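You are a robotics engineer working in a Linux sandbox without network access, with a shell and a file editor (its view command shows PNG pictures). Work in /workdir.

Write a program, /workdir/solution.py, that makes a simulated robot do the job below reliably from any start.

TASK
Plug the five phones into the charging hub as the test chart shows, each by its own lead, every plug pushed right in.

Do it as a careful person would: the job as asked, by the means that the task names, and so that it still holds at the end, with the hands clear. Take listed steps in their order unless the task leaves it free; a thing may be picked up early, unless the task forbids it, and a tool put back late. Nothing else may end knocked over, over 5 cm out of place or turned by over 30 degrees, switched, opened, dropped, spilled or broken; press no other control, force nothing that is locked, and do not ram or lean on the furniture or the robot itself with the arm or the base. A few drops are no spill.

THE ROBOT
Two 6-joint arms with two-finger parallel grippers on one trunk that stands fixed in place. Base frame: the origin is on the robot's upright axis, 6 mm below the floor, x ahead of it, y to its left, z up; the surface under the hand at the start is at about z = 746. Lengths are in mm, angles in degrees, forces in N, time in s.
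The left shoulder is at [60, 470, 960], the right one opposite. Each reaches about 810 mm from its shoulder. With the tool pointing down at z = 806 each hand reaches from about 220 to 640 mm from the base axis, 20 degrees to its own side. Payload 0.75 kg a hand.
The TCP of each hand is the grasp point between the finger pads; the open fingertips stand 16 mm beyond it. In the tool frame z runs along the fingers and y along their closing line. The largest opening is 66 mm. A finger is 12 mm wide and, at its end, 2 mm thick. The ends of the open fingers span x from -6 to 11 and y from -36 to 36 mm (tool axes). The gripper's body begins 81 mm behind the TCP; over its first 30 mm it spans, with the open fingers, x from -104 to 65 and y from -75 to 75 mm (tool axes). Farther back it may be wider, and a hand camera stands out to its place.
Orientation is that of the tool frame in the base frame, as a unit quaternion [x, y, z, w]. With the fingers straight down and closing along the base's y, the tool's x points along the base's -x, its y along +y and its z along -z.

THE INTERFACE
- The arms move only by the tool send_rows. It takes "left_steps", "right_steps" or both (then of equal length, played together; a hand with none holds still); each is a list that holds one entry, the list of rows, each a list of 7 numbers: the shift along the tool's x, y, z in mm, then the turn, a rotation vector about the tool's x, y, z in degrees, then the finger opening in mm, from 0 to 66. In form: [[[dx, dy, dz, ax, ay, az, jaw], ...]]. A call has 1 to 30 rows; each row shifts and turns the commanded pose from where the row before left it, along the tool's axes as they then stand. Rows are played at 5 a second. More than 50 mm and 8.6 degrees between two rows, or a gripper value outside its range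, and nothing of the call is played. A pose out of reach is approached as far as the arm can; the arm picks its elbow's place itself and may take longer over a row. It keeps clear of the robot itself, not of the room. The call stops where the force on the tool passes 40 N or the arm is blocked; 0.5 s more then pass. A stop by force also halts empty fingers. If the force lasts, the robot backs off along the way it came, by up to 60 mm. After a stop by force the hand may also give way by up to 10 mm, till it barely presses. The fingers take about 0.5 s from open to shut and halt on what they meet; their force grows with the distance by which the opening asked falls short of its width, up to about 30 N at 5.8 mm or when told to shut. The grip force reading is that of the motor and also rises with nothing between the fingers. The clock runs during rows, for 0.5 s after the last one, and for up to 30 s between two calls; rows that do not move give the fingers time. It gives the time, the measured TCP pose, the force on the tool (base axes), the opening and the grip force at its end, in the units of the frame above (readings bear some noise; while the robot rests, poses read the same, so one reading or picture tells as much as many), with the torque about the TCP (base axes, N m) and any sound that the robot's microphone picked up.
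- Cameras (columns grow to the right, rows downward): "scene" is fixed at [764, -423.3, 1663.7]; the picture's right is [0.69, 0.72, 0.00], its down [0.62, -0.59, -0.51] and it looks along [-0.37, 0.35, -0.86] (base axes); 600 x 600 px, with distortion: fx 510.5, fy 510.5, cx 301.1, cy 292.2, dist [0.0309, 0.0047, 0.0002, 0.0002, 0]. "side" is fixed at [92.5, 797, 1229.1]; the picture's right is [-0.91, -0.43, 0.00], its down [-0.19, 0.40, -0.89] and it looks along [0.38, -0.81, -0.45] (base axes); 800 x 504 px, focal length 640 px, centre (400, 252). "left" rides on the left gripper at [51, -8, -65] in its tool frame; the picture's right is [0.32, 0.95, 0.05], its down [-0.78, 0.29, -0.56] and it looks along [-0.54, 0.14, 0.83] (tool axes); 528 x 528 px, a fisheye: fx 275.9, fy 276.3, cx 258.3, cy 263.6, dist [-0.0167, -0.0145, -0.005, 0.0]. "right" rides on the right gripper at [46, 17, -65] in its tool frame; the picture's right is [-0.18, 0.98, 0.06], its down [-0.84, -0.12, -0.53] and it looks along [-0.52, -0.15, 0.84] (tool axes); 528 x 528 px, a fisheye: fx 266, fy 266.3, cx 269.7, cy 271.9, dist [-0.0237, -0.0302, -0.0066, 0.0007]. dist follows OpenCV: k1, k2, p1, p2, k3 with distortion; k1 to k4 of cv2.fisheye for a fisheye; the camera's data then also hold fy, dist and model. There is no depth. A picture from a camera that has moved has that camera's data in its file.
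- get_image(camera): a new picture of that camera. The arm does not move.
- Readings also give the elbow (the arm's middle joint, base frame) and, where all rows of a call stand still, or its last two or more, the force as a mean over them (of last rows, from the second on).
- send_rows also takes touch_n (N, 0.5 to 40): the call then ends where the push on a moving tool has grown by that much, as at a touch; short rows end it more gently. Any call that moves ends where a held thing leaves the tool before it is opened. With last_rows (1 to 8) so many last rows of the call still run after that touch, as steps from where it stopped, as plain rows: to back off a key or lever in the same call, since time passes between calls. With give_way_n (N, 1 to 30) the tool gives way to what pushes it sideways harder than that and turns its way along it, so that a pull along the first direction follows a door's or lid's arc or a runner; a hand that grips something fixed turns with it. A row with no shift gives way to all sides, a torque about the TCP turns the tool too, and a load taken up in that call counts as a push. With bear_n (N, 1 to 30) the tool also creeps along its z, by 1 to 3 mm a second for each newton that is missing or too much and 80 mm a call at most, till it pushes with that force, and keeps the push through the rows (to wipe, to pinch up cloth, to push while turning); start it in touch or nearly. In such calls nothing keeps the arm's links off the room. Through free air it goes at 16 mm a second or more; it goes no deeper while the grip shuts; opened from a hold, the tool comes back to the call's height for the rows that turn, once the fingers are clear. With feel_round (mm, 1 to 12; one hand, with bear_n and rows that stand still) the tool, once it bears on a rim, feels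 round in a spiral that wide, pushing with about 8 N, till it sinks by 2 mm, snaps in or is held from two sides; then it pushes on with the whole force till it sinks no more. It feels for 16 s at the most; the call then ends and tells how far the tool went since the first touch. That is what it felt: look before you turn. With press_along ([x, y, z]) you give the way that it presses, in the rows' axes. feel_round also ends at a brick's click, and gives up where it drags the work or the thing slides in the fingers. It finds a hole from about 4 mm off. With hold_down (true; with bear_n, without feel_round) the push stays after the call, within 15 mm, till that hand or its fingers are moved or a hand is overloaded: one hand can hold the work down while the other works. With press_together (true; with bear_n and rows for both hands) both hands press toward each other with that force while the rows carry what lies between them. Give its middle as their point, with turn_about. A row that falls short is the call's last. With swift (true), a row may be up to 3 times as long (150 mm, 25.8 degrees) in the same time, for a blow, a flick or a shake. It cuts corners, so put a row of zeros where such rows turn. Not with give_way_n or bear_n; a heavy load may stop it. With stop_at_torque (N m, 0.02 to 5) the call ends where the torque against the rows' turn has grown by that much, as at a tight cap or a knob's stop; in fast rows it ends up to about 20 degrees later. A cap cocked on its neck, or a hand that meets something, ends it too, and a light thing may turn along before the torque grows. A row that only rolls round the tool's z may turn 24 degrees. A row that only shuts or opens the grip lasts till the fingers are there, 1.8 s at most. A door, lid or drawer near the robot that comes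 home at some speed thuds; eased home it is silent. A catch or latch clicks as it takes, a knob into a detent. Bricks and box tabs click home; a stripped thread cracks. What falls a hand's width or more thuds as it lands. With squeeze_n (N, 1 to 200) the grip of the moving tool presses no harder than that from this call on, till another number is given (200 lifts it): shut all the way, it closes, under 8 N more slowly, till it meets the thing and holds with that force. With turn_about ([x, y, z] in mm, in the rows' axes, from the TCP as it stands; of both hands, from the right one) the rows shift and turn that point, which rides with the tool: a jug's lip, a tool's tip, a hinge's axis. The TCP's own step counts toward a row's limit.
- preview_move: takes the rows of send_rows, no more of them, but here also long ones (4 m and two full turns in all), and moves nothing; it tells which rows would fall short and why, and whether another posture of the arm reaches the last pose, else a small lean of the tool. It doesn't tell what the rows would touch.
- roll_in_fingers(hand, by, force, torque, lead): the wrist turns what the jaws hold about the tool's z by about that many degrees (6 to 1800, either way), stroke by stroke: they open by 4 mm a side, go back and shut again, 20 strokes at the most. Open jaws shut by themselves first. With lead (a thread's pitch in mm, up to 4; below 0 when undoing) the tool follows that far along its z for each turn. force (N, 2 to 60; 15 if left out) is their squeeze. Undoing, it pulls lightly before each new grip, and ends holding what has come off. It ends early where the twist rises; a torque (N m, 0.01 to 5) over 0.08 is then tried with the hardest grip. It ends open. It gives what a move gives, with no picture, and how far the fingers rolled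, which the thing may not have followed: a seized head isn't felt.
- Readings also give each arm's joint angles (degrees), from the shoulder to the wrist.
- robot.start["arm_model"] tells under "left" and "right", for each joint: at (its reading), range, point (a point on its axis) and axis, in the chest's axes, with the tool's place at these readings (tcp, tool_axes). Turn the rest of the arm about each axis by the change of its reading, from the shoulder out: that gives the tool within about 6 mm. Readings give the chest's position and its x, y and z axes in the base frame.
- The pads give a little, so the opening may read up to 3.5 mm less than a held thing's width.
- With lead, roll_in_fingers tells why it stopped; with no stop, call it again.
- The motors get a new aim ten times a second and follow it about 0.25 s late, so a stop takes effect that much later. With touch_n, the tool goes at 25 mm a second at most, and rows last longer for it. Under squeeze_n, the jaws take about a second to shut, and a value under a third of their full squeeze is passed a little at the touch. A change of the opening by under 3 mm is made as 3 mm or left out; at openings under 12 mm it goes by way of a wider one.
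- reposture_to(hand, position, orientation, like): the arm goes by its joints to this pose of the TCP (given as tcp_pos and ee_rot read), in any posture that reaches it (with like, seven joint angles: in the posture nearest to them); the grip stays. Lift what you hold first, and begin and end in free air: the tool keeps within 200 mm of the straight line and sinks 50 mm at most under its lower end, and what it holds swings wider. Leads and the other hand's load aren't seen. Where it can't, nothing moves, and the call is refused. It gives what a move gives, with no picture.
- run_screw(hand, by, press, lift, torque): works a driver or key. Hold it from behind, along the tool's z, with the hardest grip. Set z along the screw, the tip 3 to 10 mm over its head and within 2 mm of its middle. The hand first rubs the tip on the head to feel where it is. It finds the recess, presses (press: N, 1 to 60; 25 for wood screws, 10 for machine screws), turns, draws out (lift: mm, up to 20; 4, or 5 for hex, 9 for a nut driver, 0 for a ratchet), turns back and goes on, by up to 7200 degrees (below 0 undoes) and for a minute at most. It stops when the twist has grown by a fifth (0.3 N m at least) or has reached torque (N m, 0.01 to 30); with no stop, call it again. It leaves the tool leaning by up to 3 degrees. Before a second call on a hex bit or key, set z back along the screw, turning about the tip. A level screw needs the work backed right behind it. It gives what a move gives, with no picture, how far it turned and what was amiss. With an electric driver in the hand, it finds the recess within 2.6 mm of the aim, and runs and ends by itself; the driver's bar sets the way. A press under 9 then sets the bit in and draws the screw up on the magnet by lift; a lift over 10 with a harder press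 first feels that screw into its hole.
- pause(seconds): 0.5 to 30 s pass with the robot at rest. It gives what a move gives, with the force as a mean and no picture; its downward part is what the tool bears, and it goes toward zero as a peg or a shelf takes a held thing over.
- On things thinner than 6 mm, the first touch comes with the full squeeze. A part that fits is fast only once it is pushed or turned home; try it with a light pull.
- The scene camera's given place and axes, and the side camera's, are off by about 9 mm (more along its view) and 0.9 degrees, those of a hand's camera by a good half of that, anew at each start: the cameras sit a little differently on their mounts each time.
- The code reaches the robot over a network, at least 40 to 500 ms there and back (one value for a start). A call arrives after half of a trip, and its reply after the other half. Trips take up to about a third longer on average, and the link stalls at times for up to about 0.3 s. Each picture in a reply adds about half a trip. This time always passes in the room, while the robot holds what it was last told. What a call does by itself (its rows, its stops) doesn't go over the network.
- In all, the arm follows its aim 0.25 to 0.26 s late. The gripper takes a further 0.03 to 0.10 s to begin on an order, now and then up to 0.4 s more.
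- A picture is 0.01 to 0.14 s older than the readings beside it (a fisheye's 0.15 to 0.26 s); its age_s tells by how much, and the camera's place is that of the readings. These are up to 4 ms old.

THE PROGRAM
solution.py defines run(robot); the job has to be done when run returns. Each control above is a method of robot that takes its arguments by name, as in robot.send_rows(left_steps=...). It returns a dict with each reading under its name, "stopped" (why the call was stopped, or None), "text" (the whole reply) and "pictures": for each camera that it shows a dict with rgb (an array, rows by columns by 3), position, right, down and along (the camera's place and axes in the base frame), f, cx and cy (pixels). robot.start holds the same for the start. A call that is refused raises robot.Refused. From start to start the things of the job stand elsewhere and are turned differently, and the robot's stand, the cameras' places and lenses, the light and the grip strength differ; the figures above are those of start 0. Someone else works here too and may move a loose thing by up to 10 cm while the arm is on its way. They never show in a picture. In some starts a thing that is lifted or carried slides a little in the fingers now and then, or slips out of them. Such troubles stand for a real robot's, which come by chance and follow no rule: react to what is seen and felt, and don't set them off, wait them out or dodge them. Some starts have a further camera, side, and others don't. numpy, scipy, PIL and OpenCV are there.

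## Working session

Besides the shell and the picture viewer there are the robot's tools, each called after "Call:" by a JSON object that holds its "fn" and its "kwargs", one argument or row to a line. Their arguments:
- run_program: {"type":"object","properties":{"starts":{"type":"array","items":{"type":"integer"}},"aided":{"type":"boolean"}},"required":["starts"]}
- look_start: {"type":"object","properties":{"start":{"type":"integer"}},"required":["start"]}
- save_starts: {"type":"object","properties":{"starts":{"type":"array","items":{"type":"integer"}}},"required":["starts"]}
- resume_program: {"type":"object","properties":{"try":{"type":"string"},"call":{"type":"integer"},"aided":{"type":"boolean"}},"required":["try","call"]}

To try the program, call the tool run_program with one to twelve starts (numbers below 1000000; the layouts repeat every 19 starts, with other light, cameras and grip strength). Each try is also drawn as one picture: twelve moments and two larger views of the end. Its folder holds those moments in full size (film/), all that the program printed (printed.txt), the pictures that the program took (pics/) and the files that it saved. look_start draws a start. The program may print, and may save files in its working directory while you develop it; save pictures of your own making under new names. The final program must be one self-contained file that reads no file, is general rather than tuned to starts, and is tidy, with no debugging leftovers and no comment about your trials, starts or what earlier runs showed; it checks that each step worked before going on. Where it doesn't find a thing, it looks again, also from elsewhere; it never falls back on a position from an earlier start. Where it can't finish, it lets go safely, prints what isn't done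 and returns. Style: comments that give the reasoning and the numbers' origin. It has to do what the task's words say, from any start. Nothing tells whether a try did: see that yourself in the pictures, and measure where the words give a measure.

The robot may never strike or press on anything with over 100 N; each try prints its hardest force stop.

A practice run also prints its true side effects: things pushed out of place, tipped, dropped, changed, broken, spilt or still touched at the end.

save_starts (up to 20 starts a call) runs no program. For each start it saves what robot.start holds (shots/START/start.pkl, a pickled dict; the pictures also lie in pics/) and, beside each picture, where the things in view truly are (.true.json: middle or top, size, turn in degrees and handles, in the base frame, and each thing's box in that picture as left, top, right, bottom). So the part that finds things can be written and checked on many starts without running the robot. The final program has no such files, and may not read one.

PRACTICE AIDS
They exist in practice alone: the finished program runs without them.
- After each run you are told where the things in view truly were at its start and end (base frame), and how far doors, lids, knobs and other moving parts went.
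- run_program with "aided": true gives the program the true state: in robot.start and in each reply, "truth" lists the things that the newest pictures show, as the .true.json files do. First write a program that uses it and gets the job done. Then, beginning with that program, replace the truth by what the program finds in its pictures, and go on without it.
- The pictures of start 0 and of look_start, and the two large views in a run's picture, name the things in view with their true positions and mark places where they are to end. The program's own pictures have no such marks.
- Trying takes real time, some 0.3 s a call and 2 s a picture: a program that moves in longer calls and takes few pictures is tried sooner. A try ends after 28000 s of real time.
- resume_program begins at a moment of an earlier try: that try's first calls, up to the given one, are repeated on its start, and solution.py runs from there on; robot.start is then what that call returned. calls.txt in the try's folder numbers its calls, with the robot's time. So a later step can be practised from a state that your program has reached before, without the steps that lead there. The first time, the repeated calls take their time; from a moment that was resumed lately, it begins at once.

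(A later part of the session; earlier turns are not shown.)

```bash
cd /workdir && wc -l src/* && cat src/00_head.py src/10_arm.py
```

```text
    89 src/00_head.py
   296 src/10_arm.py
   285 src/20_view.py
   208 src/30_ports.py
    70 src/40_chart.py
   334 src/50_plugs.py
   167 src/60_looking.py
   691 src/70_job.py
  2140 total
"""Plug five phones into the charging hub as the test chart shows."""
import collections
import functools
import itertools

import cv2
import numpy as np
from scipy import special
from scipy.optimize import least_squares, linear_sum_assignment
from scipy.spatial import ConvexHull
from scipy.spatial.transform import Rotation

cv2.setNumThreads(1)


class Trouble(Exception):
    """A step did not work; the message says which."""


# ---------------------------------------------------------------- geometry

UP = np.array([0.0, 0.0, 1.0])
CORNERS = np.array(list(itertools.product((-0.5, 0.5), repeat=3)))


def turn(vector):
    """Rotation matrix of a rotation vector (radians)."""
    return cv2.Rodrigues(np.asarray(vector, float))[0]


def turn_vector(matrix):
    return Rotation.from_matrix(matrix).as_rotvec()


def heading(yaw):
    """Level frame whose x points `yaw` radians left of the base's x."""
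    return turn(UP * yaw)


def tool_axes(yaw, lean, roll=0.0):
    """Fingers down, closing across the heading, then leaned so that they point ahead along it (radians)."""
    return heading(yaw) @ turn([roll, 0, 0]) @ turn([0, -lean, 0]) @ np.diag([-1.0, 1.0, -1.0])


def wrap(angle):
    return (angle + np.pi) % (2 * np.pi) - np.pi


def unit(vector):
    return vector / np.linalg.norm(vector, axis=-1, keepdims=True)


def cross(a, b):
    """np.cross without its overhead, which would dominate the kinematics."""
    return a[..., [1, 2, 0]] * b[..., [2, 0, 1]] - a[..., [2, 0, 1]] * b[..., [1, 2, 0]]


def blur(image, sigma):
    return cv2.GaussianBlur(image, (0, 0), sigma)


def disc(radius):
    return (np.hypot(*np.indices((2 * radius + 1,) * 2) - radius) < radius + 0.4).astype(np.uint8)


def masked_blur(image, mask, sigma):
    """Local mean over the masked pixels alone."""
    weight = blur(mask, sigma) + 1e-4
    if image.ndim == 3:
        return blur(image * mask[..., None], sigma) / weight[..., None]
    return blur(image * mask, sigma) / weight


def peak(score):
    """Sub-pixel (row, column) of a map's maximum, its value and its weakest curvature; None on the border."""
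    i, j = np.unravel_index(score.argmax(), score.shape)
    if not (0 < i < score.shape[0] - 1 and 0 < j < score.shape[1] - 1):
        return None
    s = score[i - 1:i + 2, j - 1:j + 2].tolist()
    gi, gj = (s[2][1] - s[0][1]) / 2, (s[1][2] - s[1][0]) / 2
    a, c = 2 * s[1][1] - s[2][1] - s[0][1], 2 * s[1][1] - s[1][2] - s[1][0]
    b = (s[2][0] + s[0][2] - s[2][2] - s[0][0]) / 4
    det = a * c - b * b
    if det <= 1e-12:
        return np.array([i, j], float), s[1][1], 0.0
    shift = np.clip([(c * gi - b * gj) / det, (a * gj - b * gi) / det], -1, 1)
    return shift + [i, j], s[1][1], (a + c) / 2 - np.hypot((a - c) / 2, b)


# ---------------------------------------------------------------- the arms

JOINTS = [0, 1, 3, 4, 5, 6]     # the third of the seven readings is a joint that this arm lacks
JAW_OPEN = 66.0
# Corners of a finger in the tool frame, y counted from its pad; traced from the hand cameras' pictures.
FINGER = np.array([[x, y, 16.0] for x in (8.3, -2.3) for y in (0, 2)]
                  + [[x, y, -52.0] for x in (30, -25) for y in (6, 26)] + [[-25, y, -85.0] for y in (6, 45)])
STIFFNESS = np.array([78.0, 270, 250, 52, 80, 20])      # of the joints, N m a radian; measured by pressing
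MOST_BEND = 0.12        # radians; with a joint 7.5 degrees off its order, the robot takes the arm to be blocked

# What calibration finds for an arm, and how far each part is expected to be off (radians, mm, pixels).
ZEROS, MOUNT_SHIFT, MOUNT_TURN, FLEX, BASE_SHIFT, BASE_TILT, LENS = (
    slice(0, 6), slice(6, 9), slice(9, 12), slice(12, 18), slice(18, 21), slice(21, 23), slice(23, 26))
ERROR_SPREAD = np.r_[[0.02] * 3, [0.05] * 3, [5.0] * 3, [0.008] * 3, [0.001] * 3, [0.005] * 3,
                     [1.5] * 3, [0.005] * 2, 0.003, 1.0, 1.0]


class Chain:
    """One arm's kinematics: as the motors read it, and as it truly stands once calibrated."""

    def __init__(self, start, side):
        model = start["arm_model"][side]
        chest, axes = np.array(start["chest position"]), np.array(start["chest axes"])
        self.at = np.radians(model["at"])[JOINTS]
        self.range = np.radians(model["range"])[JOINTS]
        self.points = np.array(model["point"])[JOINTS] @ axes + chest
        self.axes = unit(np.array(model["axis"])[JOINTS] @ axes)
        self.tcp = np.array(model["tcp"]) @ axes + chest
        self.tool = Rotation.from_matrix((np.array(model["tool_axes"]) @ axes).T).as_matrix()
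        eye, eye_axes = picture_pose(start["pictures"][side])
        self.given_mount = self.tool.T @ (eye - self.tcp), self.tool.T @ eye_axes
        self.errors = np.zeros(len(ERROR_SPREAD))

    def links(self, q):
        """TCP, tool axes, and each joint's axis and a point on it."""
        R, shift = np.eye(3), np.zeros(3)
        axes, points = np.empty((6, 3)), np.empty((6, 3))
        for j in range(6):
            axes[j], points[j] = R @ self.axes[j], R @ self.points[j] + shift
            R = R @ turn(self.axes[j] * (q[j] - self.at[j]))
            shift = points[j] - R @ self.points[j]
        return R @ self.tcp + shift, R @ self.tool, axes, points

    def jacobian(self, q, point=None):
        tcp, _, axes, points = self.links(q)
        return np.vstack([cross(axes, (tcp if point is None else point) - points).T, axes.T])

    def weight(self, q):
        """Torque of gravity on each joint (N m), with rough masses: only its pattern matters, its size is fitted."""
        tcp, _, axes, points = self.links(q)
        torque = np.zeros(6)
        for kg, place, last in ((0.8, 0.3 * points[1] + 0.7 * points[2], 2), (0.75, points[3], 3),
                                (0.9, 0.58 * points[4] + 0.42 * tcp, 5)):
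            torque[:last] -= kg * 9.81e-3 * cross(axes, place - points)[:last, 2]
        return torque

    def solve(self, p, R, q):
        """Motor angles near q at which the pose is read; None where there are none."""
        q = np.array(q, float)
        for _ in range(30):
            tcp, tool, axes, points = self.links(q)
            J = np.vstack([cross(axes, tcp - points).T, axes.T * 200])
            miss = np.r_[p - tcp, cv2.Rodrigues(R @ tool.T)[0].ravel() * 200]
            if miss @ miss < 1e-4:
                return q
            step = np.linalg.solve(J.T @ J + np.eye(6), J.T @ miss)
            q += step * min(1.0, 0.4 / np.abs(step).max())
            q[2] = max(q[2], 0.22)      # the elbow is straight at 11 degrees; never go through that
        return None

    def true_pose(self, q):
        e = self.errors
        tcp, tool, _, points = self.links(q + e[ZEROS] + e[FLEX] * self.weight(q))
        tilt = turn([*e[BASE_TILT], 0])
        return points[1] + tilt @ (tcp - points[1]) + e[BASE_SHIFT], tilt @ tool

    def true_solve(self, p, R, q):
        """Motor angles at which the tool truly has this pose; None where there are none."""
        e = self.errors
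        tilt, shoulder = turn([*e[BASE_TILT], 0]), self.points[1]
        bent = self.solve(shoulder + tilt.T @ (p - e[BASE_SHIFT] - shoulder), tilt.T @ R, q + e[ZEROS])
        return None if bent is None else bent - e[ZEROS] - e[FLEX] * self.weight(bent - e[ZEROS])

    def mount(self):
        """The camera's true place and axes in the tool frame."""
        return (self.given_mount[0] + self.errors[MOUNT_SHIFT],
                turn(self.errors[MOUNT_TURN]) @ self.given_mount[1])

    def postures(self, p, R):
        """The motor angles, wrist bent one way and the other, at which the tool truly has this pose."""
        upper, fore = self.points[2] - self.points[1], self.points[4] - self.points[2]
        wrist = p - R[:, 2] * np.linalg.norm(self.tcp - self.points[4]) - self.points[1]
        a, b, d = np.linalg.norm([upper, fore, wrist], axis=1)
        if not 100 < d < a + b:
            return []
        upper, fore, line = (np.arctan2(np.hypot(v[0], v[1]), v[2]) for v in (upper, fore, wrist))
        shoulder = line - np.arccos((a * a + d * d - b * b) / (2 * a * d)) - upper
        elbow = line + np.arccos((b * b + d * d - a * a) / (2 * b * d)) - fore - shoulder
        q = np.array([np.arctan2(wrist[1], wrist[0]) * self.axes[0, 2], self.at[1] + shoulder, self.at[2] + elbow, 0, 0, 0])
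        _, tool, axes, _ = self.links(q)
        M, senses = tool.T @ R, np.sign((axes[3:] * tool.T[[2, 1, 2]]).sum(1))
        found = []
        for way in (1, -1):
            q[3:] = senses * [np.arctan2(way * M[1, 2], way * M[0, 2]), way * np.arccos(np.clip(M[2, 2], -1, 1)),
                              np.arctan2(way * M[2, 1], -way * M[2, 0])]
            found.append(self.true_solve(p, R, q - self.errors[ZEROS]))
        return [q for q in found if q is not None and self.margin(q) > 1.5]

    def margin(self, q):
        return np.degrees(min((q - self.range[:, 0]).min(), (self.range[:, 1] - q).min()))

    def room(self, p, R):
        """Degrees left to the nearest joint stop, straight elbow or straight wrist; below 0 if out of reach."""
        # The elbow counts half: it turns twice as far as the shoulder for the same reach.
        return max((min(self.margin(q), (np.degrees(q[2]) - 24) / 2, abs(np.degrees(q[4])) - 4)
                    for q in self.postures(p, R)), default=-90.0)


class Arm:
    """Moves one hand to true poses.

    Each joint is a spring with dry friction: it rests `sag` from its order and starts to move only once the
    order is a further `band` away. Both are learned from the moves themselves and added to every order.
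    """

    def __init__(self, robot, side):
        self.robot, self.side = robot, side
        self.sign = 1.0 if side == "left" else -1.0
        self.chain = Chain(robot.start, side)
        self.lens = Lens(robot.start["pictures"][side])
        self.snaps = 0                  # how many have been heard
        self.take_reading(robot.start)
        self.order = self.q.copy()
        self.ordered_p, self.ordered_R = self.chain.links(self.order)[:2]
        self.asides = []                # how far left of where they were seen this hand has felt the ports to be
        self.jaw = JAW_OPEN
        self.way = np.zeros(6)          # the side of its friction band on which each joint's order lies
        self.trim = np.zeros(6)         # what the fitted lag missed at the present posture
        self.lags = [[] for _ in range(6)]
        self.lag_fit = self.first_lag_fit()

    @staticmethod
    def first_lag_fit():
        """Per joint: offset, sag per N m, band, band per N m; sizes typical of this kind of arm."""
        return np.radians([[0, 0, 0.25, 0], [0, -0.14, 0.2, 0.05], [0, -0.18, 0.2, 0.06],
                           [0, -0.5, 0.15, 0], [0, -0.4, 0.12, 0], [0, 0, 0.3, 0]])

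    def take_reading(self, reply):
        """The joint angles come in tenths of a degree (1 mm at the hand); the TCP reading sharpens them."""
        self.reply = reply
        self.snaps += "snap" in reply.get("text", "")
        q = np.radians(reply[self.side + "_joint angles"])[JOINTS]
        tcp, tool, _, _ = self.chain.links(q)
        read = Rotation.from_quat(reply[self.side + "_ee_rot"]).as_matrix()
        weight = np.array([20.0] * 3 + [1000.0] * 3)
        miss = np.r_[reply[self.side + "_tcp_pos"] - tcp, turn_vector(read @ tool.T)] * weight
        J = self.chain.jacobian(q) * weight[:, None]
        self.q = q + np.linalg.solve(J.T @ J + np.eye(6) * 1e6, J.T @ miss)
        self.p, self.R = self.chain.true_pose(self.q)
        self.width = reply[self.side + "_width"]
        self.force = np.array(reply.get(self.side + "_mean force", reply[self.side + "_wrist_force"]))

    def lag(self, q, way):
        """How far the order must lie from q to bring each joint there, moving in the sense `way`."""
        load = self.chain.weight(q)
        return (self.lag_fit * np.c_[np.ones(6), load, way, way * np.abs(load)]).sum(1)

    def at_ease(self):
        """The order under which the arm stays where it is and presses on nothing."""
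        return self.q + self.lag(self.q, np.zeros(6))

    def learn_lag(self, moved):
        load = self.chain.weight(self.q)
        prior = np.diag([0.05, 4.0, 0.5, 25.0])
        for j in np.flatnonzero(moved):
            self.lags[j].append([1, load[j], self.way[j], self.way[j] * abs(load[j]), self.order[j] - self.q[j]])
            rows = np.array(self.lags[j][-120:])
            A, b = rows[:, :4], rows[:, 4]
            self.lag_fit[j] = np.linalg.solve(A.T @ A + prior, A.T @ b + prior @ self.first_lag_fit()[j])

    def rows(self, orders):
        """Rows that take the ordered pose through these joint orders, split where one would be too long.

        The robot rounds each row. Rounding them here first keeps its ordered pose from drifting away from ours.
        """
        rows = []
        for order in orders:
            self.order = np.array(order)
            p, R = self.chain.links(order)[:2]
            angle = np.degrees(np.linalg.norm(turn_vector(self.ordered_R.T @ R)))
            for parts in range(int(max(np.linalg.norm(p - self.ordered_p) / 49, angle / 8.4)) + 1, 0, -1):
                shift = np.round((p - self.ordered_p) @ self.ordered_R / parts, 1)
                twist = np.round(np.degrees(turn_vector(self.ordered_R.T @ R)) / parts, 2)
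                self.ordered_p = self.ordered_p + self.ordered_R @ shift
                self.ordered_R = self.ordered_R @ turn(np.radians(twist))
                rows.append([*shift.tolist(), *twist.tolist(), self.jaw])
        return rows

    def play(self, orders, **options):
        rows = self.rows(orders)
        for k in range(0, len(rows), 30):
            self.take_reading(self.robot.send_rows(**{self.side + "_steps": [rows[k:k + 30]]}, **options))
            if self.reply["stopped"] or "out of reach" in self.reply["text"]:
                why = self.reply["stopped"] or "out of reach"
                self.regain()
                raise Trouble(f"the {self.side} arm was stopped ({why})")

    def regain(self):
        """At the start and after a stop the robot's order is unknown; reposture_to sets it to a known pose."""
        order = self.at_ease()
        p, R = self.chain.links(order)[:2]
        like = np.insert(np.degrees(order), 2, 0.0)
        try:
            self.take_reading(self.robot.reposture_to(hand=self.side, position=p.tolist(), like=like.tolist(),
                                                      orientation=Rotation.from_matrix(R).as_quat().tolist()))
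        except self.robot.Refused:
            pass
        self.order, self.ordered_p, self.ordered_R, self.way = order, p, R, np.zeros(6)

    def path(self, points, R, step=30.0):
        """Joint angles that lead the TCP in straight lines through the points and leave the tool with axes R.

        On the way the wrist's joints just turn evenly. Holding the tool's axes to a course instead would whip
        the forearm round whenever the wrist comes near to straight.
        """
        def effort(q):
            return abs(q[3] - self.q[3]) + 4 * max(0.0, abs(q[3]) - 1.7)

        goal = min(self.chain.postures(np.asarray(points[-1], float), R), key=effort, default=None)
        if goal is None:
            raise Trouble(f"the {self.side} arm does not reach {np.round(points[-1])}")
        corners = np.array([self.p, *points], float)
        lengths = np.linalg.norm(np.diff(corners, axis=0), axis=1) + 1e-6
        turning = lengths.copy()
        if len(lengths) > 2:            # rise and descend with hardly any turning
            turning[[0, -1]] *= 0.15
        shares = np.r_[0, np.cumsum(turning)] / turning.sum()
        low, high = self.chain.range[:3, 0] + [0.04, 0.04, 0.35], self.chain.range[:3, 1] - 0.04
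        path = []
        for k, length in enumerate(lengths):
            swing = np.degrees(np.abs(goal - self.q).max()) * (shares[k + 1] - shares[k])
            for part in np.linspace(0, 1, int(max(length / step, swing / 7)) + 2)[1:]:
                q = self.q + (goal - self.q) * (shares[k] + part * (shares[k + 1] - shares[k]))
                for _ in range(3):
                    J = self.chain.jacobian(q)[:3, :3]
                    miss = corners[k] + part * (corners[k + 1] - corners[k]) - self.chain.true_pose(q)[0]
                    q[:3] = np.clip(q[:3] + np.linalg.solve(J.T @ J + 100 * np.eye(3), J.T @ miss), low, high)
                path.append(q)
        return path[:-1] + [goal]

    def move(self, p, R, step=30.0, free=True):
        self.follow(self.path([p], R, step), free)

    def follow(self, path, free=True):
        """Go through joint angles. Only a move that ends in free air tells how the joints lag."""
        if len(path) > 2:               # ease into the end, so that no joint coasts past it
            path[-1:] = [path[-2] + (path[-1] - path[-2]) * share for share in (0.6, 0.9, 1.0)]
        orders, before, run = [], self.q, np.zeros(6)
        for q in path:
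            change = q - before
            run = np.where(change * run < 0, 0, run) + change
            self.way = np.clip(self.way + change / np.radians(0.1), -1, 1)
            self.trim *= np.exp(-np.abs(change).max() / np.radians(15))
            orders.append(q + self.lag(q, self.way) + self.trim)
            before = q
        self.play(orders + orders[-1:])
        moved = free & (np.abs(run) > np.radians(0.5)) & (np.abs(path[-1] - self.q) < np.radians(2.0))
        self.learn_lag(moved)
        missed = self.order - self.q - self.lag(self.q, self.way)
        self.trim += 0.6 * moved * (missed - self.trim)

    def press(self, p, R, point, loads, lead):
        """Bend the joints' springs so that a point of the tool exerts these loads (force and torque) in turn.

        `lead` is how far the order lay ahead of the joints as they came this way through free air.
        """
        q = self.chain.true_solve(p, R, self.q)
        if q is None:
            raise Trouble(f"the {self.side} arm is at the end of its reach")
        J = self.chain.jacobian(self.q + self.chain.errors[ZEROS], self.p + self.R @ point)
        J[:3] /= 1000
        orders = self.q + np.clip(q - self.q + lead + loads @ J / STIFFNESS, -MOST_BEND, MOST_BEND)
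        self.play([(self.order + orders[0]) / 2, *orders])

    def relax(self):
        self.way = np.zeros(6)
        self.play([(self.order + self.at_ease()) / 2, self.at_ease()])

    def grip(self, jaw, rows=3, **options):
        self.jaw = float(jaw)
        self.play([self.order] * rows, **options)

    def look(self):
        return View(self, self.robot.get_image(camera=self.side)["pictures"][self.side])
```

```bash
cd /workdir && cat src/20_view.py src/30_ports.py src/40_chart.py
```

```text
# ---------------------------------------------------------------- pictures and self-calibration

def picture_pose(picture):
    axes = np.array([picture["right"], picture["down"], picture["along"]], float).T
    return np.array(picture["position"], float), Rotation.from_matrix(axes).as_matrix()


class Lens:
    """A hand camera's fisheye."""

    FIELD = 1.02        # radians off the axis that the round picture still covers

    def __init__(self, picture):
        self.given = np.array([picture["f"], picture.get("fy", picture["f"]), picture["cx"], picture["cy"]], float)
        self.k = np.array(picture["dist"], float)
        self.size = picture["rgb"].shape[1::-1]
        self.angles = np.linspace(0, 1.3, 1300)
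        self.radii = self.bend(self.angles)
        self.wood = self.white = None       # how this camera shows the bench and white things
        self.correct(np.zeros(3))
        columns, rows = np.meshgrid(np.arange(self.size[0]), np.arange(self.size[1]))
        self.pixels = np.stack([columns, rows], -1).astype(np.float32)
        inside = (np.linalg.norm(self.pixels - self.c, axis=-1) < 0.505 * self.size[0])
        self.inside = inside & (self.rays(self.pixels)[..., 2] > np.cos(self.FIELD))

    def correct(self, errors):
        self.f, self.c = self.given[:2] * (1 + errors[0]), self.given[2:] + errors[1:]

    def bend(self, angle):
        a2, k = angle * angle, self.k
        return angle * (1 + a2 * (k[0] + a2 * (k[1] + a2 * (k[2] + a2 * k[3]))))

    def project(self, points):
        across = np.hypot(points[..., 0], points[..., 1]) + 1e-9
        angle = np.arctan2(across, points[..., 2])
        radius = np.where(angle < 1.3, self.bend(angle), 3.0)       # far off the picture where the model ends
        return points[..., :2] * (radius / across)[..., None] * self.f + self.c

    def rays(self, pixels):
        flat = (pixels - self.c) / self.f
        radius = np.hypot(flat[..., 0], flat[..., 1]) + 1e-12
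        angle = np.interp(radius, self.radii, self.angles)
        return np.concatenate([flat * (np.sin(angle) / radius)[..., None], np.cos(angle)[..., None]], -1)


def chroma(rgb):
    """Colour without brightness: logs of red over green and blue over green."""
    logs = np.log(rgb + 12.0)
    return np.stack([logs[..., 0] - logs[..., 1], logs[..., 2] - logs[..., 1]], -1)


class View:
    """A picture from a hand, with the joint angles at which it was taken."""

    def __init__(self, arm, picture):
        self.chain, self.lens, self.side = arm.chain, arm.lens, arm.side
        self.rgb, self.width = np.asarray(picture["rgb"]), arm.width
        # The picture's pose has more digits than the joint readings.
        eye, axes = picture_pose(picture)
        tool = axes @ self.chain.given_mount[1].T
        q = self.chain.solve(eye - tool @ self.chain.given_mount[0], tool, arm.q)
        self.q = arm.q if q is None else q
        self.slack = np.zeros(6)        # what calibration leaves over at this posture, per joint
        self.place()

    def place(self):
        self.tcp, self.tool = self.chain.true_pose(self.q + self.slack)
        shift, axes = self.chain.mount()
        self.eye, self.axes = self.tcp + self.tool @ shift, self.tool @ axes

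    def project(self, points):
        return self.lens.project((points - self.eye) @ self.axes)

    def rays(self, pixels):
        return self.lens.rays(pixels) @ self.axes.T

    def on_level(self, pixels, z):
        rays = self.rays(pixels)
        return self.eye + rays * ((z - self.eye[2]) / np.minimum(rays[..., 2:], -0.02))

    def sample(self, image, points):
        return cv2.remap(image, self.project(points).astype(np.float32), None, cv2.INTER_LINEAR)

    def unblocked(self, margin=4):
        """Mask of the pixels that show the room and not the hand's own fingers."""
        mask = self.lens.inside.astype(np.uint8)
        eye, axes = self.chain.mount()
        shares = np.linspace(0, 1, 12)[:, None, None]
        for sense in (1, -1):
            corners = ((FINGER + [0, self.width / 2, 0]) * [1, sense, 1] - eye) @ axes
            flat = corners[:, :2] / np.maximum(corners[:, 2:], 1.0)
            hull = cv2.convexHull(flat.astype(np.float32))[:, 0]
            hull = unit(np.c_[hull, np.ones(len(hull))])
            outline = (hull + shares * (np.roll(hull, -1, 0) - hull)).transpose(1, 0, 2).reshape(-1, 3)
            cv2.fillPoly(mask, [self.lens.project(outline).round().astype(np.int32)], 0)
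        return cv2.erode(mask, np.ones((2 * margin + 1,) * 2))

    def shows(self, point, margin=4):
        return bool(self.sample(self.unblocked(margin), point[None, None])[0, 0])

    def bare_wood(self):
        """Mask of the pixels that have the bench's colour."""
        rgb = blur(self.rgb.astype(np.float32), 1.5)
        tint, level = chroma(self.lens.wood), self.lens.wood[1]
        off = (chroma(rgb) - tint) / [0.16, 0.12 + 0.25 * abs(tint[1])]
        mask = ((off ** 2).sum(-1) < 1) & (rgb[..., 1] > 0.4 * level) & self.lens.inside
        mask = cv2.morphologyEx(mask.astype(np.uint8), cv2.MORPH_CLOSE, np.ones((2, 2)))
        return cv2.erode(mask, np.ones((7, 7)))


class Bench:
    """Calibrates both arms and cameras on the grain of the bench top.

    A speck seen from two places must come out at one spot of one level plane. Thousands of such matches fix
    the joints' zeros, the cameras' mounts and the bench's height, which takes the readings' errors from
    several degrees down to about a pixel.
    """

    SLACK = np.radians([0.03, 0.03, 0.04, 0.05, 0.05, 0.06])        # scatter of single postures about the fit

    def __init__(self, arms):
        self.chains = [arm.chain for arm in arms]
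        self.z = self.first_z = 742.0       # the task's figure, good to about a centimetre; fitted below
        self.views, self.matches = [], {}

    def learn_wood(self, views):
        """The bench's colour for one camera: the median of what lies on the strip below the hands."""
        found = []
        for view in views:
            spots = view.on_level(view.lens.pixels[::4, ::4], self.z)
            rgb = view.rgb[::4, ::4].astype(np.float32)
            near = np.linalg.norm(spots - view.eye, axis=-1) < 1.4 * (view.eye[2] - self.z)
            found.append(rgb[near & (spots[..., 0] > 260) & view.lens.inside[::4, ::4] & (rgb[..., 0] > 60)])
        found = np.concatenate(found)
        views[0].lens.wood = np.median(found / (found[:, 1:2] + 1), 0) * np.median(found[:, 1] + 1)

    @staticmethod
    def learn_white(views):
        """White for one camera: its palest pixels short of glare, which are paper, labels and numbers."""
        rgb = np.concatenate([view.rgb[::2, ::2].reshape(-1, 3) for view in views])
        rgb = rgb[rgb.max(1) < 250]
        views[0].lens.white = np.median(rgb[rgb.min(1) >= np.percentile(rgb.min(1), 99.7)], 0)

    def add(self, view):
        view.wood = view.bare_wood()
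        self.views.append(view)

    def footprint(self, view):
        """Which cells of a 12 mm grid over the bench this view shows as bare wood, and not too obliquely."""
        x, y = np.meshgrid(np.arange(200, 800, 12.0), np.arange(-620, 620, 12.0))
        spots = np.stack([x, y, np.full_like(x, self.z)], -1)
        steep = np.linalg.norm(spots - view.eye, axis=-1) < 2.2 * (view.eye[2] - self.z)
        return ((view.sample(view.wood, spots) > 0) & steep).ravel().astype(np.float32)

    def match(self, a, b, coarse):
        """Lay view b over view a by way of the bench plane and find what shift is left at the specks."""
        if a.eye[2] < b.eye[2]:
            a, b = b, a                 # work at the resolution of the farther view
        shrink, half, reach = (2, 12, 20) if coarse else (1, 11, 4)
        knots = a.lens.pixels[::4, ::4] + 1.5
        spots = a.on_level(knots, self.z)
        steep = np.ones(knots.shape[:2], bool)
        for view in (a, b):
            steep &= np.linalg.norm(spots - view.eye, axis=-1) < 2.6 * (view.eye[2] - self.z)
        warp = cv2.resize(b.project(spots).astype(np.float32), a.lens.size)
        steep = cv2.resize(steep.astype(np.uint8), a.lens.size)
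        closer = (a.eye[2] - self.z) / (b.eye[2] - self.z)
        greys = [np.log(view.rgb[..., :2].sum(-1, dtype=np.float32) + 10) for view in (a, b)]
        greys[1] = cv2.remap(blur(greys[1], 0.4 * closer), warp, None, cv2.INTER_CUBIC)
        masks = [a.wood * steep, cv2.remap(b.wood, warp, None, cv2.INTER_NEAREST) * steep]
        grain = []
        for k in (0, 1):
            grey, masks[k] = (cv2.resize(image.astype(np.float32), None, fx=1 / shrink, fy=1 / shrink,
                                         interpolation=cv2.INTER_AREA) for image in (greys[k], masks[k]))
            grain.append((masked_blur(grey, masks[k], 0.9) - masked_blur(grey, masks[k], 3.5)) * masks[k])
        usable = (cv2.blur(masks[0] * masks[1], (2 * half + 1,) * 2) > 0.85).astype(np.uint8)
        specks = cv2.goodFeaturesToTrack(grain[0], 50, 0.005, 12 if coarse else 16, mask=usable, blockSize=9)
        if specks is None:
            return
        edge = half + reach
        first, second = (np.pad(image, edge) for image in grain)
        pairs = []
        for x, y in specks[:, 0].astype(int):
            patch = first[y + reach:y + reach + 2 * half + 1, x + reach:x + reach + 2 * half + 1]
            best = peak(cv2.matchTemplate(second[y:y + 2 * edge + 1, x:x + 2 * edge + 1], patch, cv2.TM_CCOEFF_NORMED))
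            if best and best[1] > 0.55 and best[2] > 0.03:
                pairs.append([x, y, x + best[0][1] - reach, y + best[0][0] - reach])
        if len(pairs) < 8:
            return
        pairs = (np.array(pairs) + 0.5) * shrink - 0.5
        here, there = a.on_level(pairs[:, :2], self.z), a.on_level(pairs[:, 2:], self.z)
        _, agree = cv2.findHomography(here[:, :2], there[:, :2], cv2.RANSAC, 0.8 * shrink)
        if agree is not None and agree.sum() >= max(8, 0.4 * len(pairs)):
            agree = agree.ravel() > 0
            self.matches.pop((b, a), None)
            self.matches[a, b] = pairs[agree, :2], b.project(there[agree])

    def link(self, views, partners, coarse=False):
        """Match each of the views with those it overlaps most; the other hand's count double, to tie the arms."""
        cover = np.array([self.footprint(view) for view in self.views])
        done = set()
        for view in views:
            shared = cover @ cover[self.views.index(view)]
            for k, other in enumerate(self.views):
                heights = sorted((view.eye[2] - self.z, other.eye[2] - self.z))
                fresh = other is not view and (other, view) not in done and shared[k] > 12
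                shared[k] *= fresh * (heights[0] / heights[1]) ** 2 * (1 if other.side == view.side else 2)
            for k in np.argsort(-shared)[:partners]:
                if shared[k] > 0:
                    done.add((view, self.views[k]))
                    self.match(view, self.views[k], coarse)

    def spot_slopes(self, view, pixels):
        """Where pixels meet the bench, and how that moves with the camera's place, turn and lens."""
        spots = view.on_level(np.stack([pixels, pixels + [0.01, 0], pixels + [0, 0.01]]), self.z)
        arm = spots[0] - view.eye
        slide = np.zeros((len(pixels), 2, 3))
        slide[:, 0, 0] = slide[:, 1, 1] = 1
        slide[:, :, 2] = -arm[:, :2] / arm[:, 2:]
        per_pixel = (spots[1:, :, :2] - spots[0, :, :2]).transpose(1, 2, 0) / 0.01
        zoom = -per_pixel @ (pixels - view.lens.c)[..., None]
        return spots[0, :, :2], np.concatenate([slide, cross(arm[:, None], slide), zoom, -per_pixel], 2)

    def camera_slopes(self, view):
        """How a view's place, turn and lens move with its arm's errors."""
        slopes = np.zeros((9, len(ERROR_SPREAD)))
        slopes[:6, ZEROS] = view.chain.jacobian(view.q + view.chain.errors[ZEROS], view.eye)
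        slopes[:6, FLEX] = slopes[:6, ZEROS] * view.chain.weight(view.q)
        slopes[:3, MOUNT_SHIFT] = slopes[3:6, MOUNT_TURN] = view.tool
        slopes[:3, BASE_SHIFT] = slopes[6:, LENS] = np.eye(3)
        slopes[:3, BASE_TILT] = cross(np.eye(3)[:2], view.eye - view.chain.points[1]).T
        slopes[3:5, BASE_TILT] = np.eye(2)
        return slopes

    def adjust(self, tolerances):
        """Gauss-Newton on all matches; each tolerance (pixels) is one round's scale for discounting bad ones."""
        size, count = len(ERROR_SPREAD), len(self.views)
        shared = 2 * size + 1
        slot = {view: np.arange(9 * k, 9 * k + 9) for k, view in enumerate(self.views)}
        for tolerance in tolerances:
            H, g, misses = np.zeros((9 * count, 9 * count)), np.zeros(9 * count), []
            for (a, b), (in_a, in_b) in self.matches.items():
                (here, Ja), (there, Jb) = self.spot_slopes(a, in_a), self.spot_slopes(b, in_b)
                miss = here - there
                Ja[:, :, 2] -= miss / (a.eye[2] - self.z)       # a miss is an angle: shrinking the scene is no gain
                pixel = np.linalg.norm(Ja[:, :, 7:], axis=(1, 2)) / np.sqrt(2)
                misses.append(np.linalg.norm(miss, axis=1) / pixel)
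                weight = 1 / (1 + (misses[-1] / tolerance) ** 2) / (max(tolerance, 0.35) * pixel) ** 2
                J = np.concatenate([Ja, -Jb], 2)
                weighted, index = (J * weight[:, None, None]).reshape(-1, 18), np.r_[slot[a], slot[b]]
                H[np.ix_(index, index)] += weighted.T @ J.reshape(-1, 18)
                g[index] += weighted.T @ miss.ravel()
            G = np.zeros((9 * count, shared + 6 * count))
            for k, view in enumerate(self.views):
                first, slopes = self.chains.index(view.chain) * size, self.camera_slopes(view)
                G[slot[view], first:first + size] = slopes
                G[slot[view], shared + 6 * k:shared + 6 * k + 6] = slopes[:, ZEROS]
                G[9 * k + 2, shared - 1] = -1
            slack = np.concatenate([view.slack for view in self.views])
            x = np.r_[self.chains[0].errors, self.chains[1].errors, self.z - self.first_z, slack]
            prior = 1 / np.r_[ERROR_SPREAD ** 2, ERROR_SPREAD ** 2, 15.0 ** 2, np.tile(self.SLACK, count) ** 2 + slack ** 2 / 9]
            H, g = G.T @ H @ G + np.diag(prior), G.T @ g + prior * x
            x -= np.linalg.solve(H, g)
            self.chains[0].errors, self.chains[1].errors = x[:size], x[size:2 * size]
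            self.z = self.first_z + x[shared - 1]
            for view, own in zip(self.views, x[shared:].reshape(-1, 6)):
                view.slack = own
                view.lens.correct(view.chain.errors[LENS])
                view.place()
        return np.median(np.concatenate(misses)) if misses else np.inf

    def calibrate(self):
        """From errors of some degrees: neighbouring views first, as they differ least, then all, then finely."""
        for chain in self.chains:
            own = [view for view in self.views if view.chain is chain]
            for a, b in zip(own, own[1:]):
                self.match(a, b, coarse=True)
        self.adjust([30, 10, 3, 1])
        self.link(self.views, 3, coarse=True)
        self.adjust([30, 10, 3, 1, 0.6])
        self.matches = {}
        self.link(self.views, 4)
        return self.adjust([2, 0.6, 0.3, 0.3])


# ---------------------------------------------------------------- ports

# Hub and rack come in slightly different sizes. Their parts and plugs are to scale, so all their measures
# here, taken from rectified pictures, hold for ports that stand PITCH apart.
PITCH = {"wide": 55.7, "slim": 84.5}
PORT_SIZE = {"wide": np.array([15.4, 7.6]), "slim": np.array([11.4, 5.2])}      # outside the metal rim
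RIM = 1.15
PLAIN = 0.55        # an empty port explains about 0.9 of the picture there, other things under 0.5


def plane_grid(centre, across, up, half_width, half_height, step):
    """Points of a picture-like grid on a plane: columns run along `across`, rows against `up`."""
    columns, rows = (np.arange(-round(half / step), round(half / step) + 1) * step for half in (half_width, half_height))
    return centre + columns[None, :, None] * across - rows[:, None, None] * up


def soft_box(size, half, step, sigma):
    """A blurred rectangle on the same kind of grid."""
    x, y = (np.arange(-round(h / step), round(h / step) + 1) * step for h in half)
    x, y = (special.ndtr((t + s / 2) / w) - special.ndtr((t - s / 2) / w) for t, s, w in zip((x, y), size, sigma))
    return np.outer(y, x).astype(np.float32)


class Port:
    """A socket in an upright face; a plug goes in along `axes[:, 0]`."""

    def __init__(self, name, kind, scale, centre, yaw):
        self.name, self.kind, self.scale, self.centre, self.yaw = name, kind, scale, centre, yaw
        self.sightings, self.doubtful, self.filled = [], False, False

    @property
    def axes(self):
        return heading(self.yaw)

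    def sight(self, view, reach):
        """Pixel of the port's middle in a view and the share of the picture there that rim and hole explain."""
        step, size = 0.2, self.scale * PORT_SIZE[self.kind]
        line = (self.centre - view.eye) @ self.axes
        distance = np.linalg.norm(line)
        if line[0] < 0.35 * distance:
            return None, 0.0
        # About a pixel of blur, stretched where the face is seen at a slant.
        sigma = 0.85 * distance / view.lens.f[0] * np.hypot(line[0], line[1:]) / line[0]
        half = size / 2 + [2.5, 1.2]
        hole = soft_box(size - 2 * RIM, half, step, sigma)
        rim = soft_box(size, half, step, sigma) - hole
        patterns = np.linalg.qr(np.c_[np.ones(hole.size), hole.ravel(), rim.ravel()])[0].T[1:]
        points = plane_grid(self.centre, -self.axes[:, 1], UP, *(half + reach), step)
        patch = np.sqrt(view.sample(view.rgb.astype(np.float32), points))

        def slide(image, pattern):
            return cv2.matchTemplate(image, pattern.reshape(hole.shape).astype(np.float32), cv2.TM_CCORR)

        explained, total, ones = 0.0, 0.02 * hole.size, np.ones_like(hole)
        for channel in cv2.split(patch - patch.mean((0, 1))):
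            explained += sum(slide(channel, pattern) ** 2 for pattern in patterns)
            total += slide(channel ** 2, ones) - slide(channel, ones) ** 2 / hole.size
        bright_rim = slide(patch[..., 2].copy(), rim / rim.sum() - hole / hole.sum()) > 0
        best = peak(explained / total * bright_rim)
        if best is None:
            return None, 0.0
        row, column = best[0] + (np.array(hole.shape) - points.shape[:2]) / 2
        return view.project(self.centre - step * (column * self.axes[:, 1] + row * UP)), best[1]

    def triangulate(self, views, reach):
        """Cross the sight lines; False unless two or more agree and differ enough in direction."""
        near = [view for view in views if np.linalg.norm(view.eye - self.centre) < 230 and view.shows(self.centre, 14)]
        seen = [(view, pixel) for view in near for pixel, share in [self.sight(view, reach)] if share > PLAIN]
        while len(seen) >= 2:
            fit = least_squares(lambda x: np.concatenate([view.project(x) - pixel for view, pixel in seen]),
                                self.centre, loss="soft_l1", f_scale=0.5)
            misses = np.linalg.norm(fit.fun.reshape(-1, 2), axis=1)
            if misses.max() < 0.9:
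                lines = unit(np.array([fit.x - view.eye for view, _ in seen]))
                if (lines @ lines.T).min() > np.cos(np.radians(12)):
                    return False
                self.centre, self.sightings = fit.x, [view for view, _ in seen]
                return True
            del seen[misses.argmax()]
        return False


def mosaic(views, points):
    """The views blended on a level grid; the nearest and steepest count most. Also gives their weight."""
    total, weights = np.zeros(points.shape, np.float32), np.zeros(points.shape[:2], np.float32)
    for view in views:
        pixels, line = view.project(points).astype(np.float32), view.eye - points
        weight = cv2.remap(view.unblocked(), pixels, None, cv2.INTER_NEAREST) * (200 * line[..., 2] / (line ** 2).sum(-1)) ** 4
        total += cv2.remap(view.rgb, pixels, None, cv2.INTER_LINEAR) * weight[..., None]
        weights += weight
    return total / (weights[..., None] + 1e-9), weights


def row_of_five(score, least, pitches, axis, slack):
    """Indices of five peaks of a map that follow each other at equal steps, roughly along one of its axes."""
    spots = np.argwhere((score == cv2.dilate(score, np.ones((11, 11)))) & (score > least))
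    spots = spots[np.argsort(-score[tuple(spots.T)])[:40]]
    best = None
    for first, last in itertools.permutations(spots, 2):
        along = last - first
        if along[axis] > 2 * abs(along[1 - axis]) and pitches[0] < np.hypot(*along) / 4 < pitches[1]:
            gaps = np.linalg.norm(np.linspace(first, last, 5)[:, None] - spots, axis=-1)
            chosen = spots[gaps.argmin(1)]
            if gaps.min(1).max() < slack and score[tuple(chosen.T)].min() > least:
                best, least = chosen, score[tuple(chosen.T)].min()
    return best


class Chart:
    """The card that leans behind the rack; its frame is at the middle one of its five phone icons."""

    LEAN = np.radians(30)

    def __init__(self, icon, yaw, span=(-145, 310)):
        self.icon, self.yaw, self.span = icon, yaw, span
        self.axes = heading(yaw) @ turn([0, self.LEAN, 0])

    def grid(self, half_width, half_height, step):
        return plane_grid(self.icon, -self.axes[:, 1], self.axes[:, 2], half_width, half_height, step)

    def clearance(self, points):
        x, y, z = ((points - self.icon) @ self.axes).T
        return np.max([-x - 10, self.span[0] - y, y - self.span[1], z - 200], 0).min()


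class Station:
    """The hub with the rack of phones and the chart behind it.

    Its frame stands on the bench under the middle port, x into the hub. The sizes here were measured in the
    pictures; they only say where to look and what to keep clear of, as each port is then triangulated.
    """

    HUB_TOP, HUB_PORT_HEIGHT, DIGIT_SETBACK = 39.0, 24.8, 15.0
    PHONE_SETBACK, PHONE_PORT_HEIGHT = 66.0, 69.2

    def __init__(self, views, bench_z):
        scale = rack = 0.97     # the middle of their range
        for _ in range(2):
            digits = self.find_digits(views, bench_z + scale * self.HUB_TOP)
            along = digits[0] - digits[-1]
            scale = np.linalg.norm(along) / 4 / PITCH["wide"]
        self.yaw = np.arctan2(-along[0], along[1])
        self.origin = np.r_[digits.mean(0)[:2], bench_z] - scale * self.DIGIT_SETBACK * self.axes[:, 0]
        self.hub, self.phones = [], []
        for k in range(5):
            centre = self.at(0, scale * (2 - k) * PITCH["wide"], scale * self.HUB_PORT_HEIGHT)
            self.hub.append(Port(f"hub port {k + 1}", "wide", scale, centre, self.yaw))
            centre = self.at(self.PHONE_SETBACK, rack * (2 - k) * PITCH["slim"], rack * self.PHONE_PORT_HEIGHT)
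            self.phones.append(Port(f"phone {k + 1}", "slim", rack, centre, self.yaw))
        self.chart = Chart(self.at(340, 0, 178), self.yaw, span=(-330, 330))        # roughly, until it is read

    @property
    def axes(self):
        return heading(self.yaw)

    def at(self, x, y, z):
        return self.origin + self.axes @ [x, y, z]

    def local(self, points):
        return (points - self.origin) @ self.axes

    @staticmethod
    def find_digits(views, z):
        """The five numbers on the hub, from the left: white spots on black, in a row at equal steps."""
        step = 2.0
        points = plane_grid(np.array([480.0, 0, z]), np.array([0, -1.0, 0]), np.array([1.0, 0, 0]), 520, 220, step)
        rgb, weight = mosaic(views, points)
        ground = cv2.morphologyEx(rgb.max(-1), cv2.MORPH_OPEN, np.ones((9, 9)))
        ground = cv2.dilate(ground, np.ones((9, 9)))
        white = rgb.min(-1)
        score = (blur(white, 2.0) - blur(white, 6.0)) * (ground < 0.6 * np.median(rgb[weight > 0].max(-1)))
        row = row_of_five(score, 5.0, (44 / step, 66 / step), axis=1, slack=3.2)
        if row is None:
            raise Trouble("the hub was not found")
        return points[row[:, 0], row[:, 1]]

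    def settle(self):
        """Take the frame from the triangulated ports, and move the ports not seen yet into line with them."""
        for row in (self.hub, self.phones):
            known = [k for k in range(5) if row[k].sightings]
            if len(known) >= 2:
                step, first = np.polyfit(known, [row[k].centre for k in known], 1)
                for k, port in enumerate(row):
                    port.yaw, port.scale = np.arctan2(step[0], -step[1]), np.linalg.norm(step) / PITCH[port.kind]
                    if k not in known:
                        port.centre = first + k * step
        self.yaw = self.hub[2].yaw
        self.origin[:2] = self.hub[2].centre[:2]

    def boxes(self):
        """Opposite corners of the hub, the rack and each seated plug, from the spacing and height of the ports."""
        ports = self.hub + self.phones
        centres = self.local(np.array([port.centre for port in ports]))
        (_, y, z), pitch = centres[2], (centres[0, 1] - centres[4, 1]) / 4
        hub = [0, y - 2.5 * pitch, 0], [0.95 * pitch, y + 2.5 * pitch, 1.58 * z]
        (x, y, z), pitch = centres[7], (centres[5, 1] - centres[9, 1]) / 4
        rack = [x - 4, y - 2.56 * pitch, 0], [x + 1.85 * pitch, y + 2.56 * pitch, z + 8]
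        return np.array([hub, rack, *centres[[port.filled for port in ports], None] + [[-40, -11, -6], [0, 11, 6]]])

    def solids(self):
        return [self.origin + ((low + high) / 2 + CORNERS * (high - low)) @ self.axes.T for low, high in self.boxes()]

    def clearance(self, points):
        """Least distance of the points from hub, rack, seated plugs and chart."""
        local, (low, high) = self.local(points).T[:, None], self.boxes().transpose(1, 2, 0)[..., None]
        return min(self.chart.clearance(points), np.maximum(low - local, local - high).max(0).min())


# ---------------------------------------------------------------- the chart

# The colours in use, as shares of white in a picture.
LEAD_COLOURS = {"red": (0.85, 0.25, 0.23), "white": (0.95, 0.95, 0.95), "blue": (0.25, 0.42, 0.8),
                "yellow": (0.98, 0.85, 0.22), "grey": (0.6, 0.62, 0.65)}
PHONE_COLOURS = {"black": (0.2, 0.2, 0.22), "pink": (0.95, 0.55, 0.72), "purple": (0.5, 0.3, 0.72),
                 "green": (0.22, 0.65, 0.32), "orange": (0.98, 0.52, 0.15)}


def name_colours(seen, palette):
    """A different name for each of five colours, or None if they do not look like the palette's.

    Only the pattern of the five counts, so brightness, colour cast and blur drop out.
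    """
    def pattern(colours):
        colours = colours - 0.6 * colours.mean(1, keepdims=True)        # shading alters brightness most
        colours = colours - colours.mean(0)
        return colours / (np.linalg.norm(colours) + 1e-9)

    likeness = pattern(np.array(seen)) @ pattern(np.array(list(palette.values()))).T
    rows, order = linear_sum_assignment(-likeness)
    return [list(palette)[k] for k in order] if likeness[rows, order].sum() > 0.85 else None


def read_phone_colours(station):
    """From the phones' ends on both sides of their ports."""
    seen = []
    for port in station.phones:
        spots = port.centre + np.outer([-18, -15, -12, 12, 15, 18], port.axes[:, 1])
        seen.append(np.median([view.sample(view.rgb, spots[None])[0] for view in port.sightings], (0, 1)))
    return name_colours(seen, PHONE_COLOURS)


def read_chart(view, chart):
    """(lead colour, phone colour) for ports 1 to 5, and where the middle icon is; None if not all is in view.

    The lines are 45 mm apart; in each, a bar of the lead's colour ends at a dark icon with a rim of the
    phone's colour.
    """
    points = chart.grid(320, 180, 1.0)
    rgb = view.sample(view.rgb.astype(np.float32), points)
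    free = cv2.erode(view.sample(view.unblocked(1), points), np.ones((35, 67)), anchor=(46, 17), borderValue=0)
    paper = blur(cv2.dilate(blur(rgb, 2.0), np.ones((49, 49))), 8.0) + 1
    rgb = rgb / paper
    solid = cv2.morphologyEx(rgb.min(-1), cv2.MORPH_CLOSE, np.ones((21, 11)))        # lettering and bars vanish
    solid = cv2.GaussianBlur(solid, (0, 0), sigmaX=6, sigmaY=11)
    darker = np.minimum(np.roll(solid, 24, 1), np.roll(solid, -24, 1)) - solid
    icons = row_of_five(darker * free, 0.15, (35, 56), axis=0, slack=8)
    if icons is None:
        return None
    leads = name_colours([rgb[i + 5:i + 10, j - 42:j - 18].mean((0, 1)) for i, j in icons], LEAD_COLOURS)
    phones = name_colours([rgb[i - 16:i + 1, j - 12:j + 13].mean((0, 1)) for i, j in icons], PHONE_COLOURS)
    if not (leads and phones):
        return None
    return list(zip(leads, phones)), points[tuple(icons[2])]


def locate_chart(first, second, icon, guess):
    """The card's true plane: the one on which two pictures of it agree. `icon` is as read from the second."""
    greys = [blur(view.rgb[..., 1].astype(np.float32), 1.5) for view in (first, second)]
    marks = [(grey - blur(grey, 4.0)) * view.unblocked(10) for grey, view in zip(greys, (first, second))]

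    def likeness(chart):
        a, b = (view.sample(mark, chart.grid(130, 90, 3.0)) for mark, view in zip(marks, (first, second)))
        return (a * b).sum() / (np.linalg.norm(a * (b != 0)) * np.linalg.norm(b * (a != 0)) + 1e-9)

    return max((Chart(icon + farther * unit(icon - second.eye), guess.yaw + turned)
                for farther in range(-60, 61, 4) for turned in np.radians(range(-16, 17, 2))), key=likeness)
```

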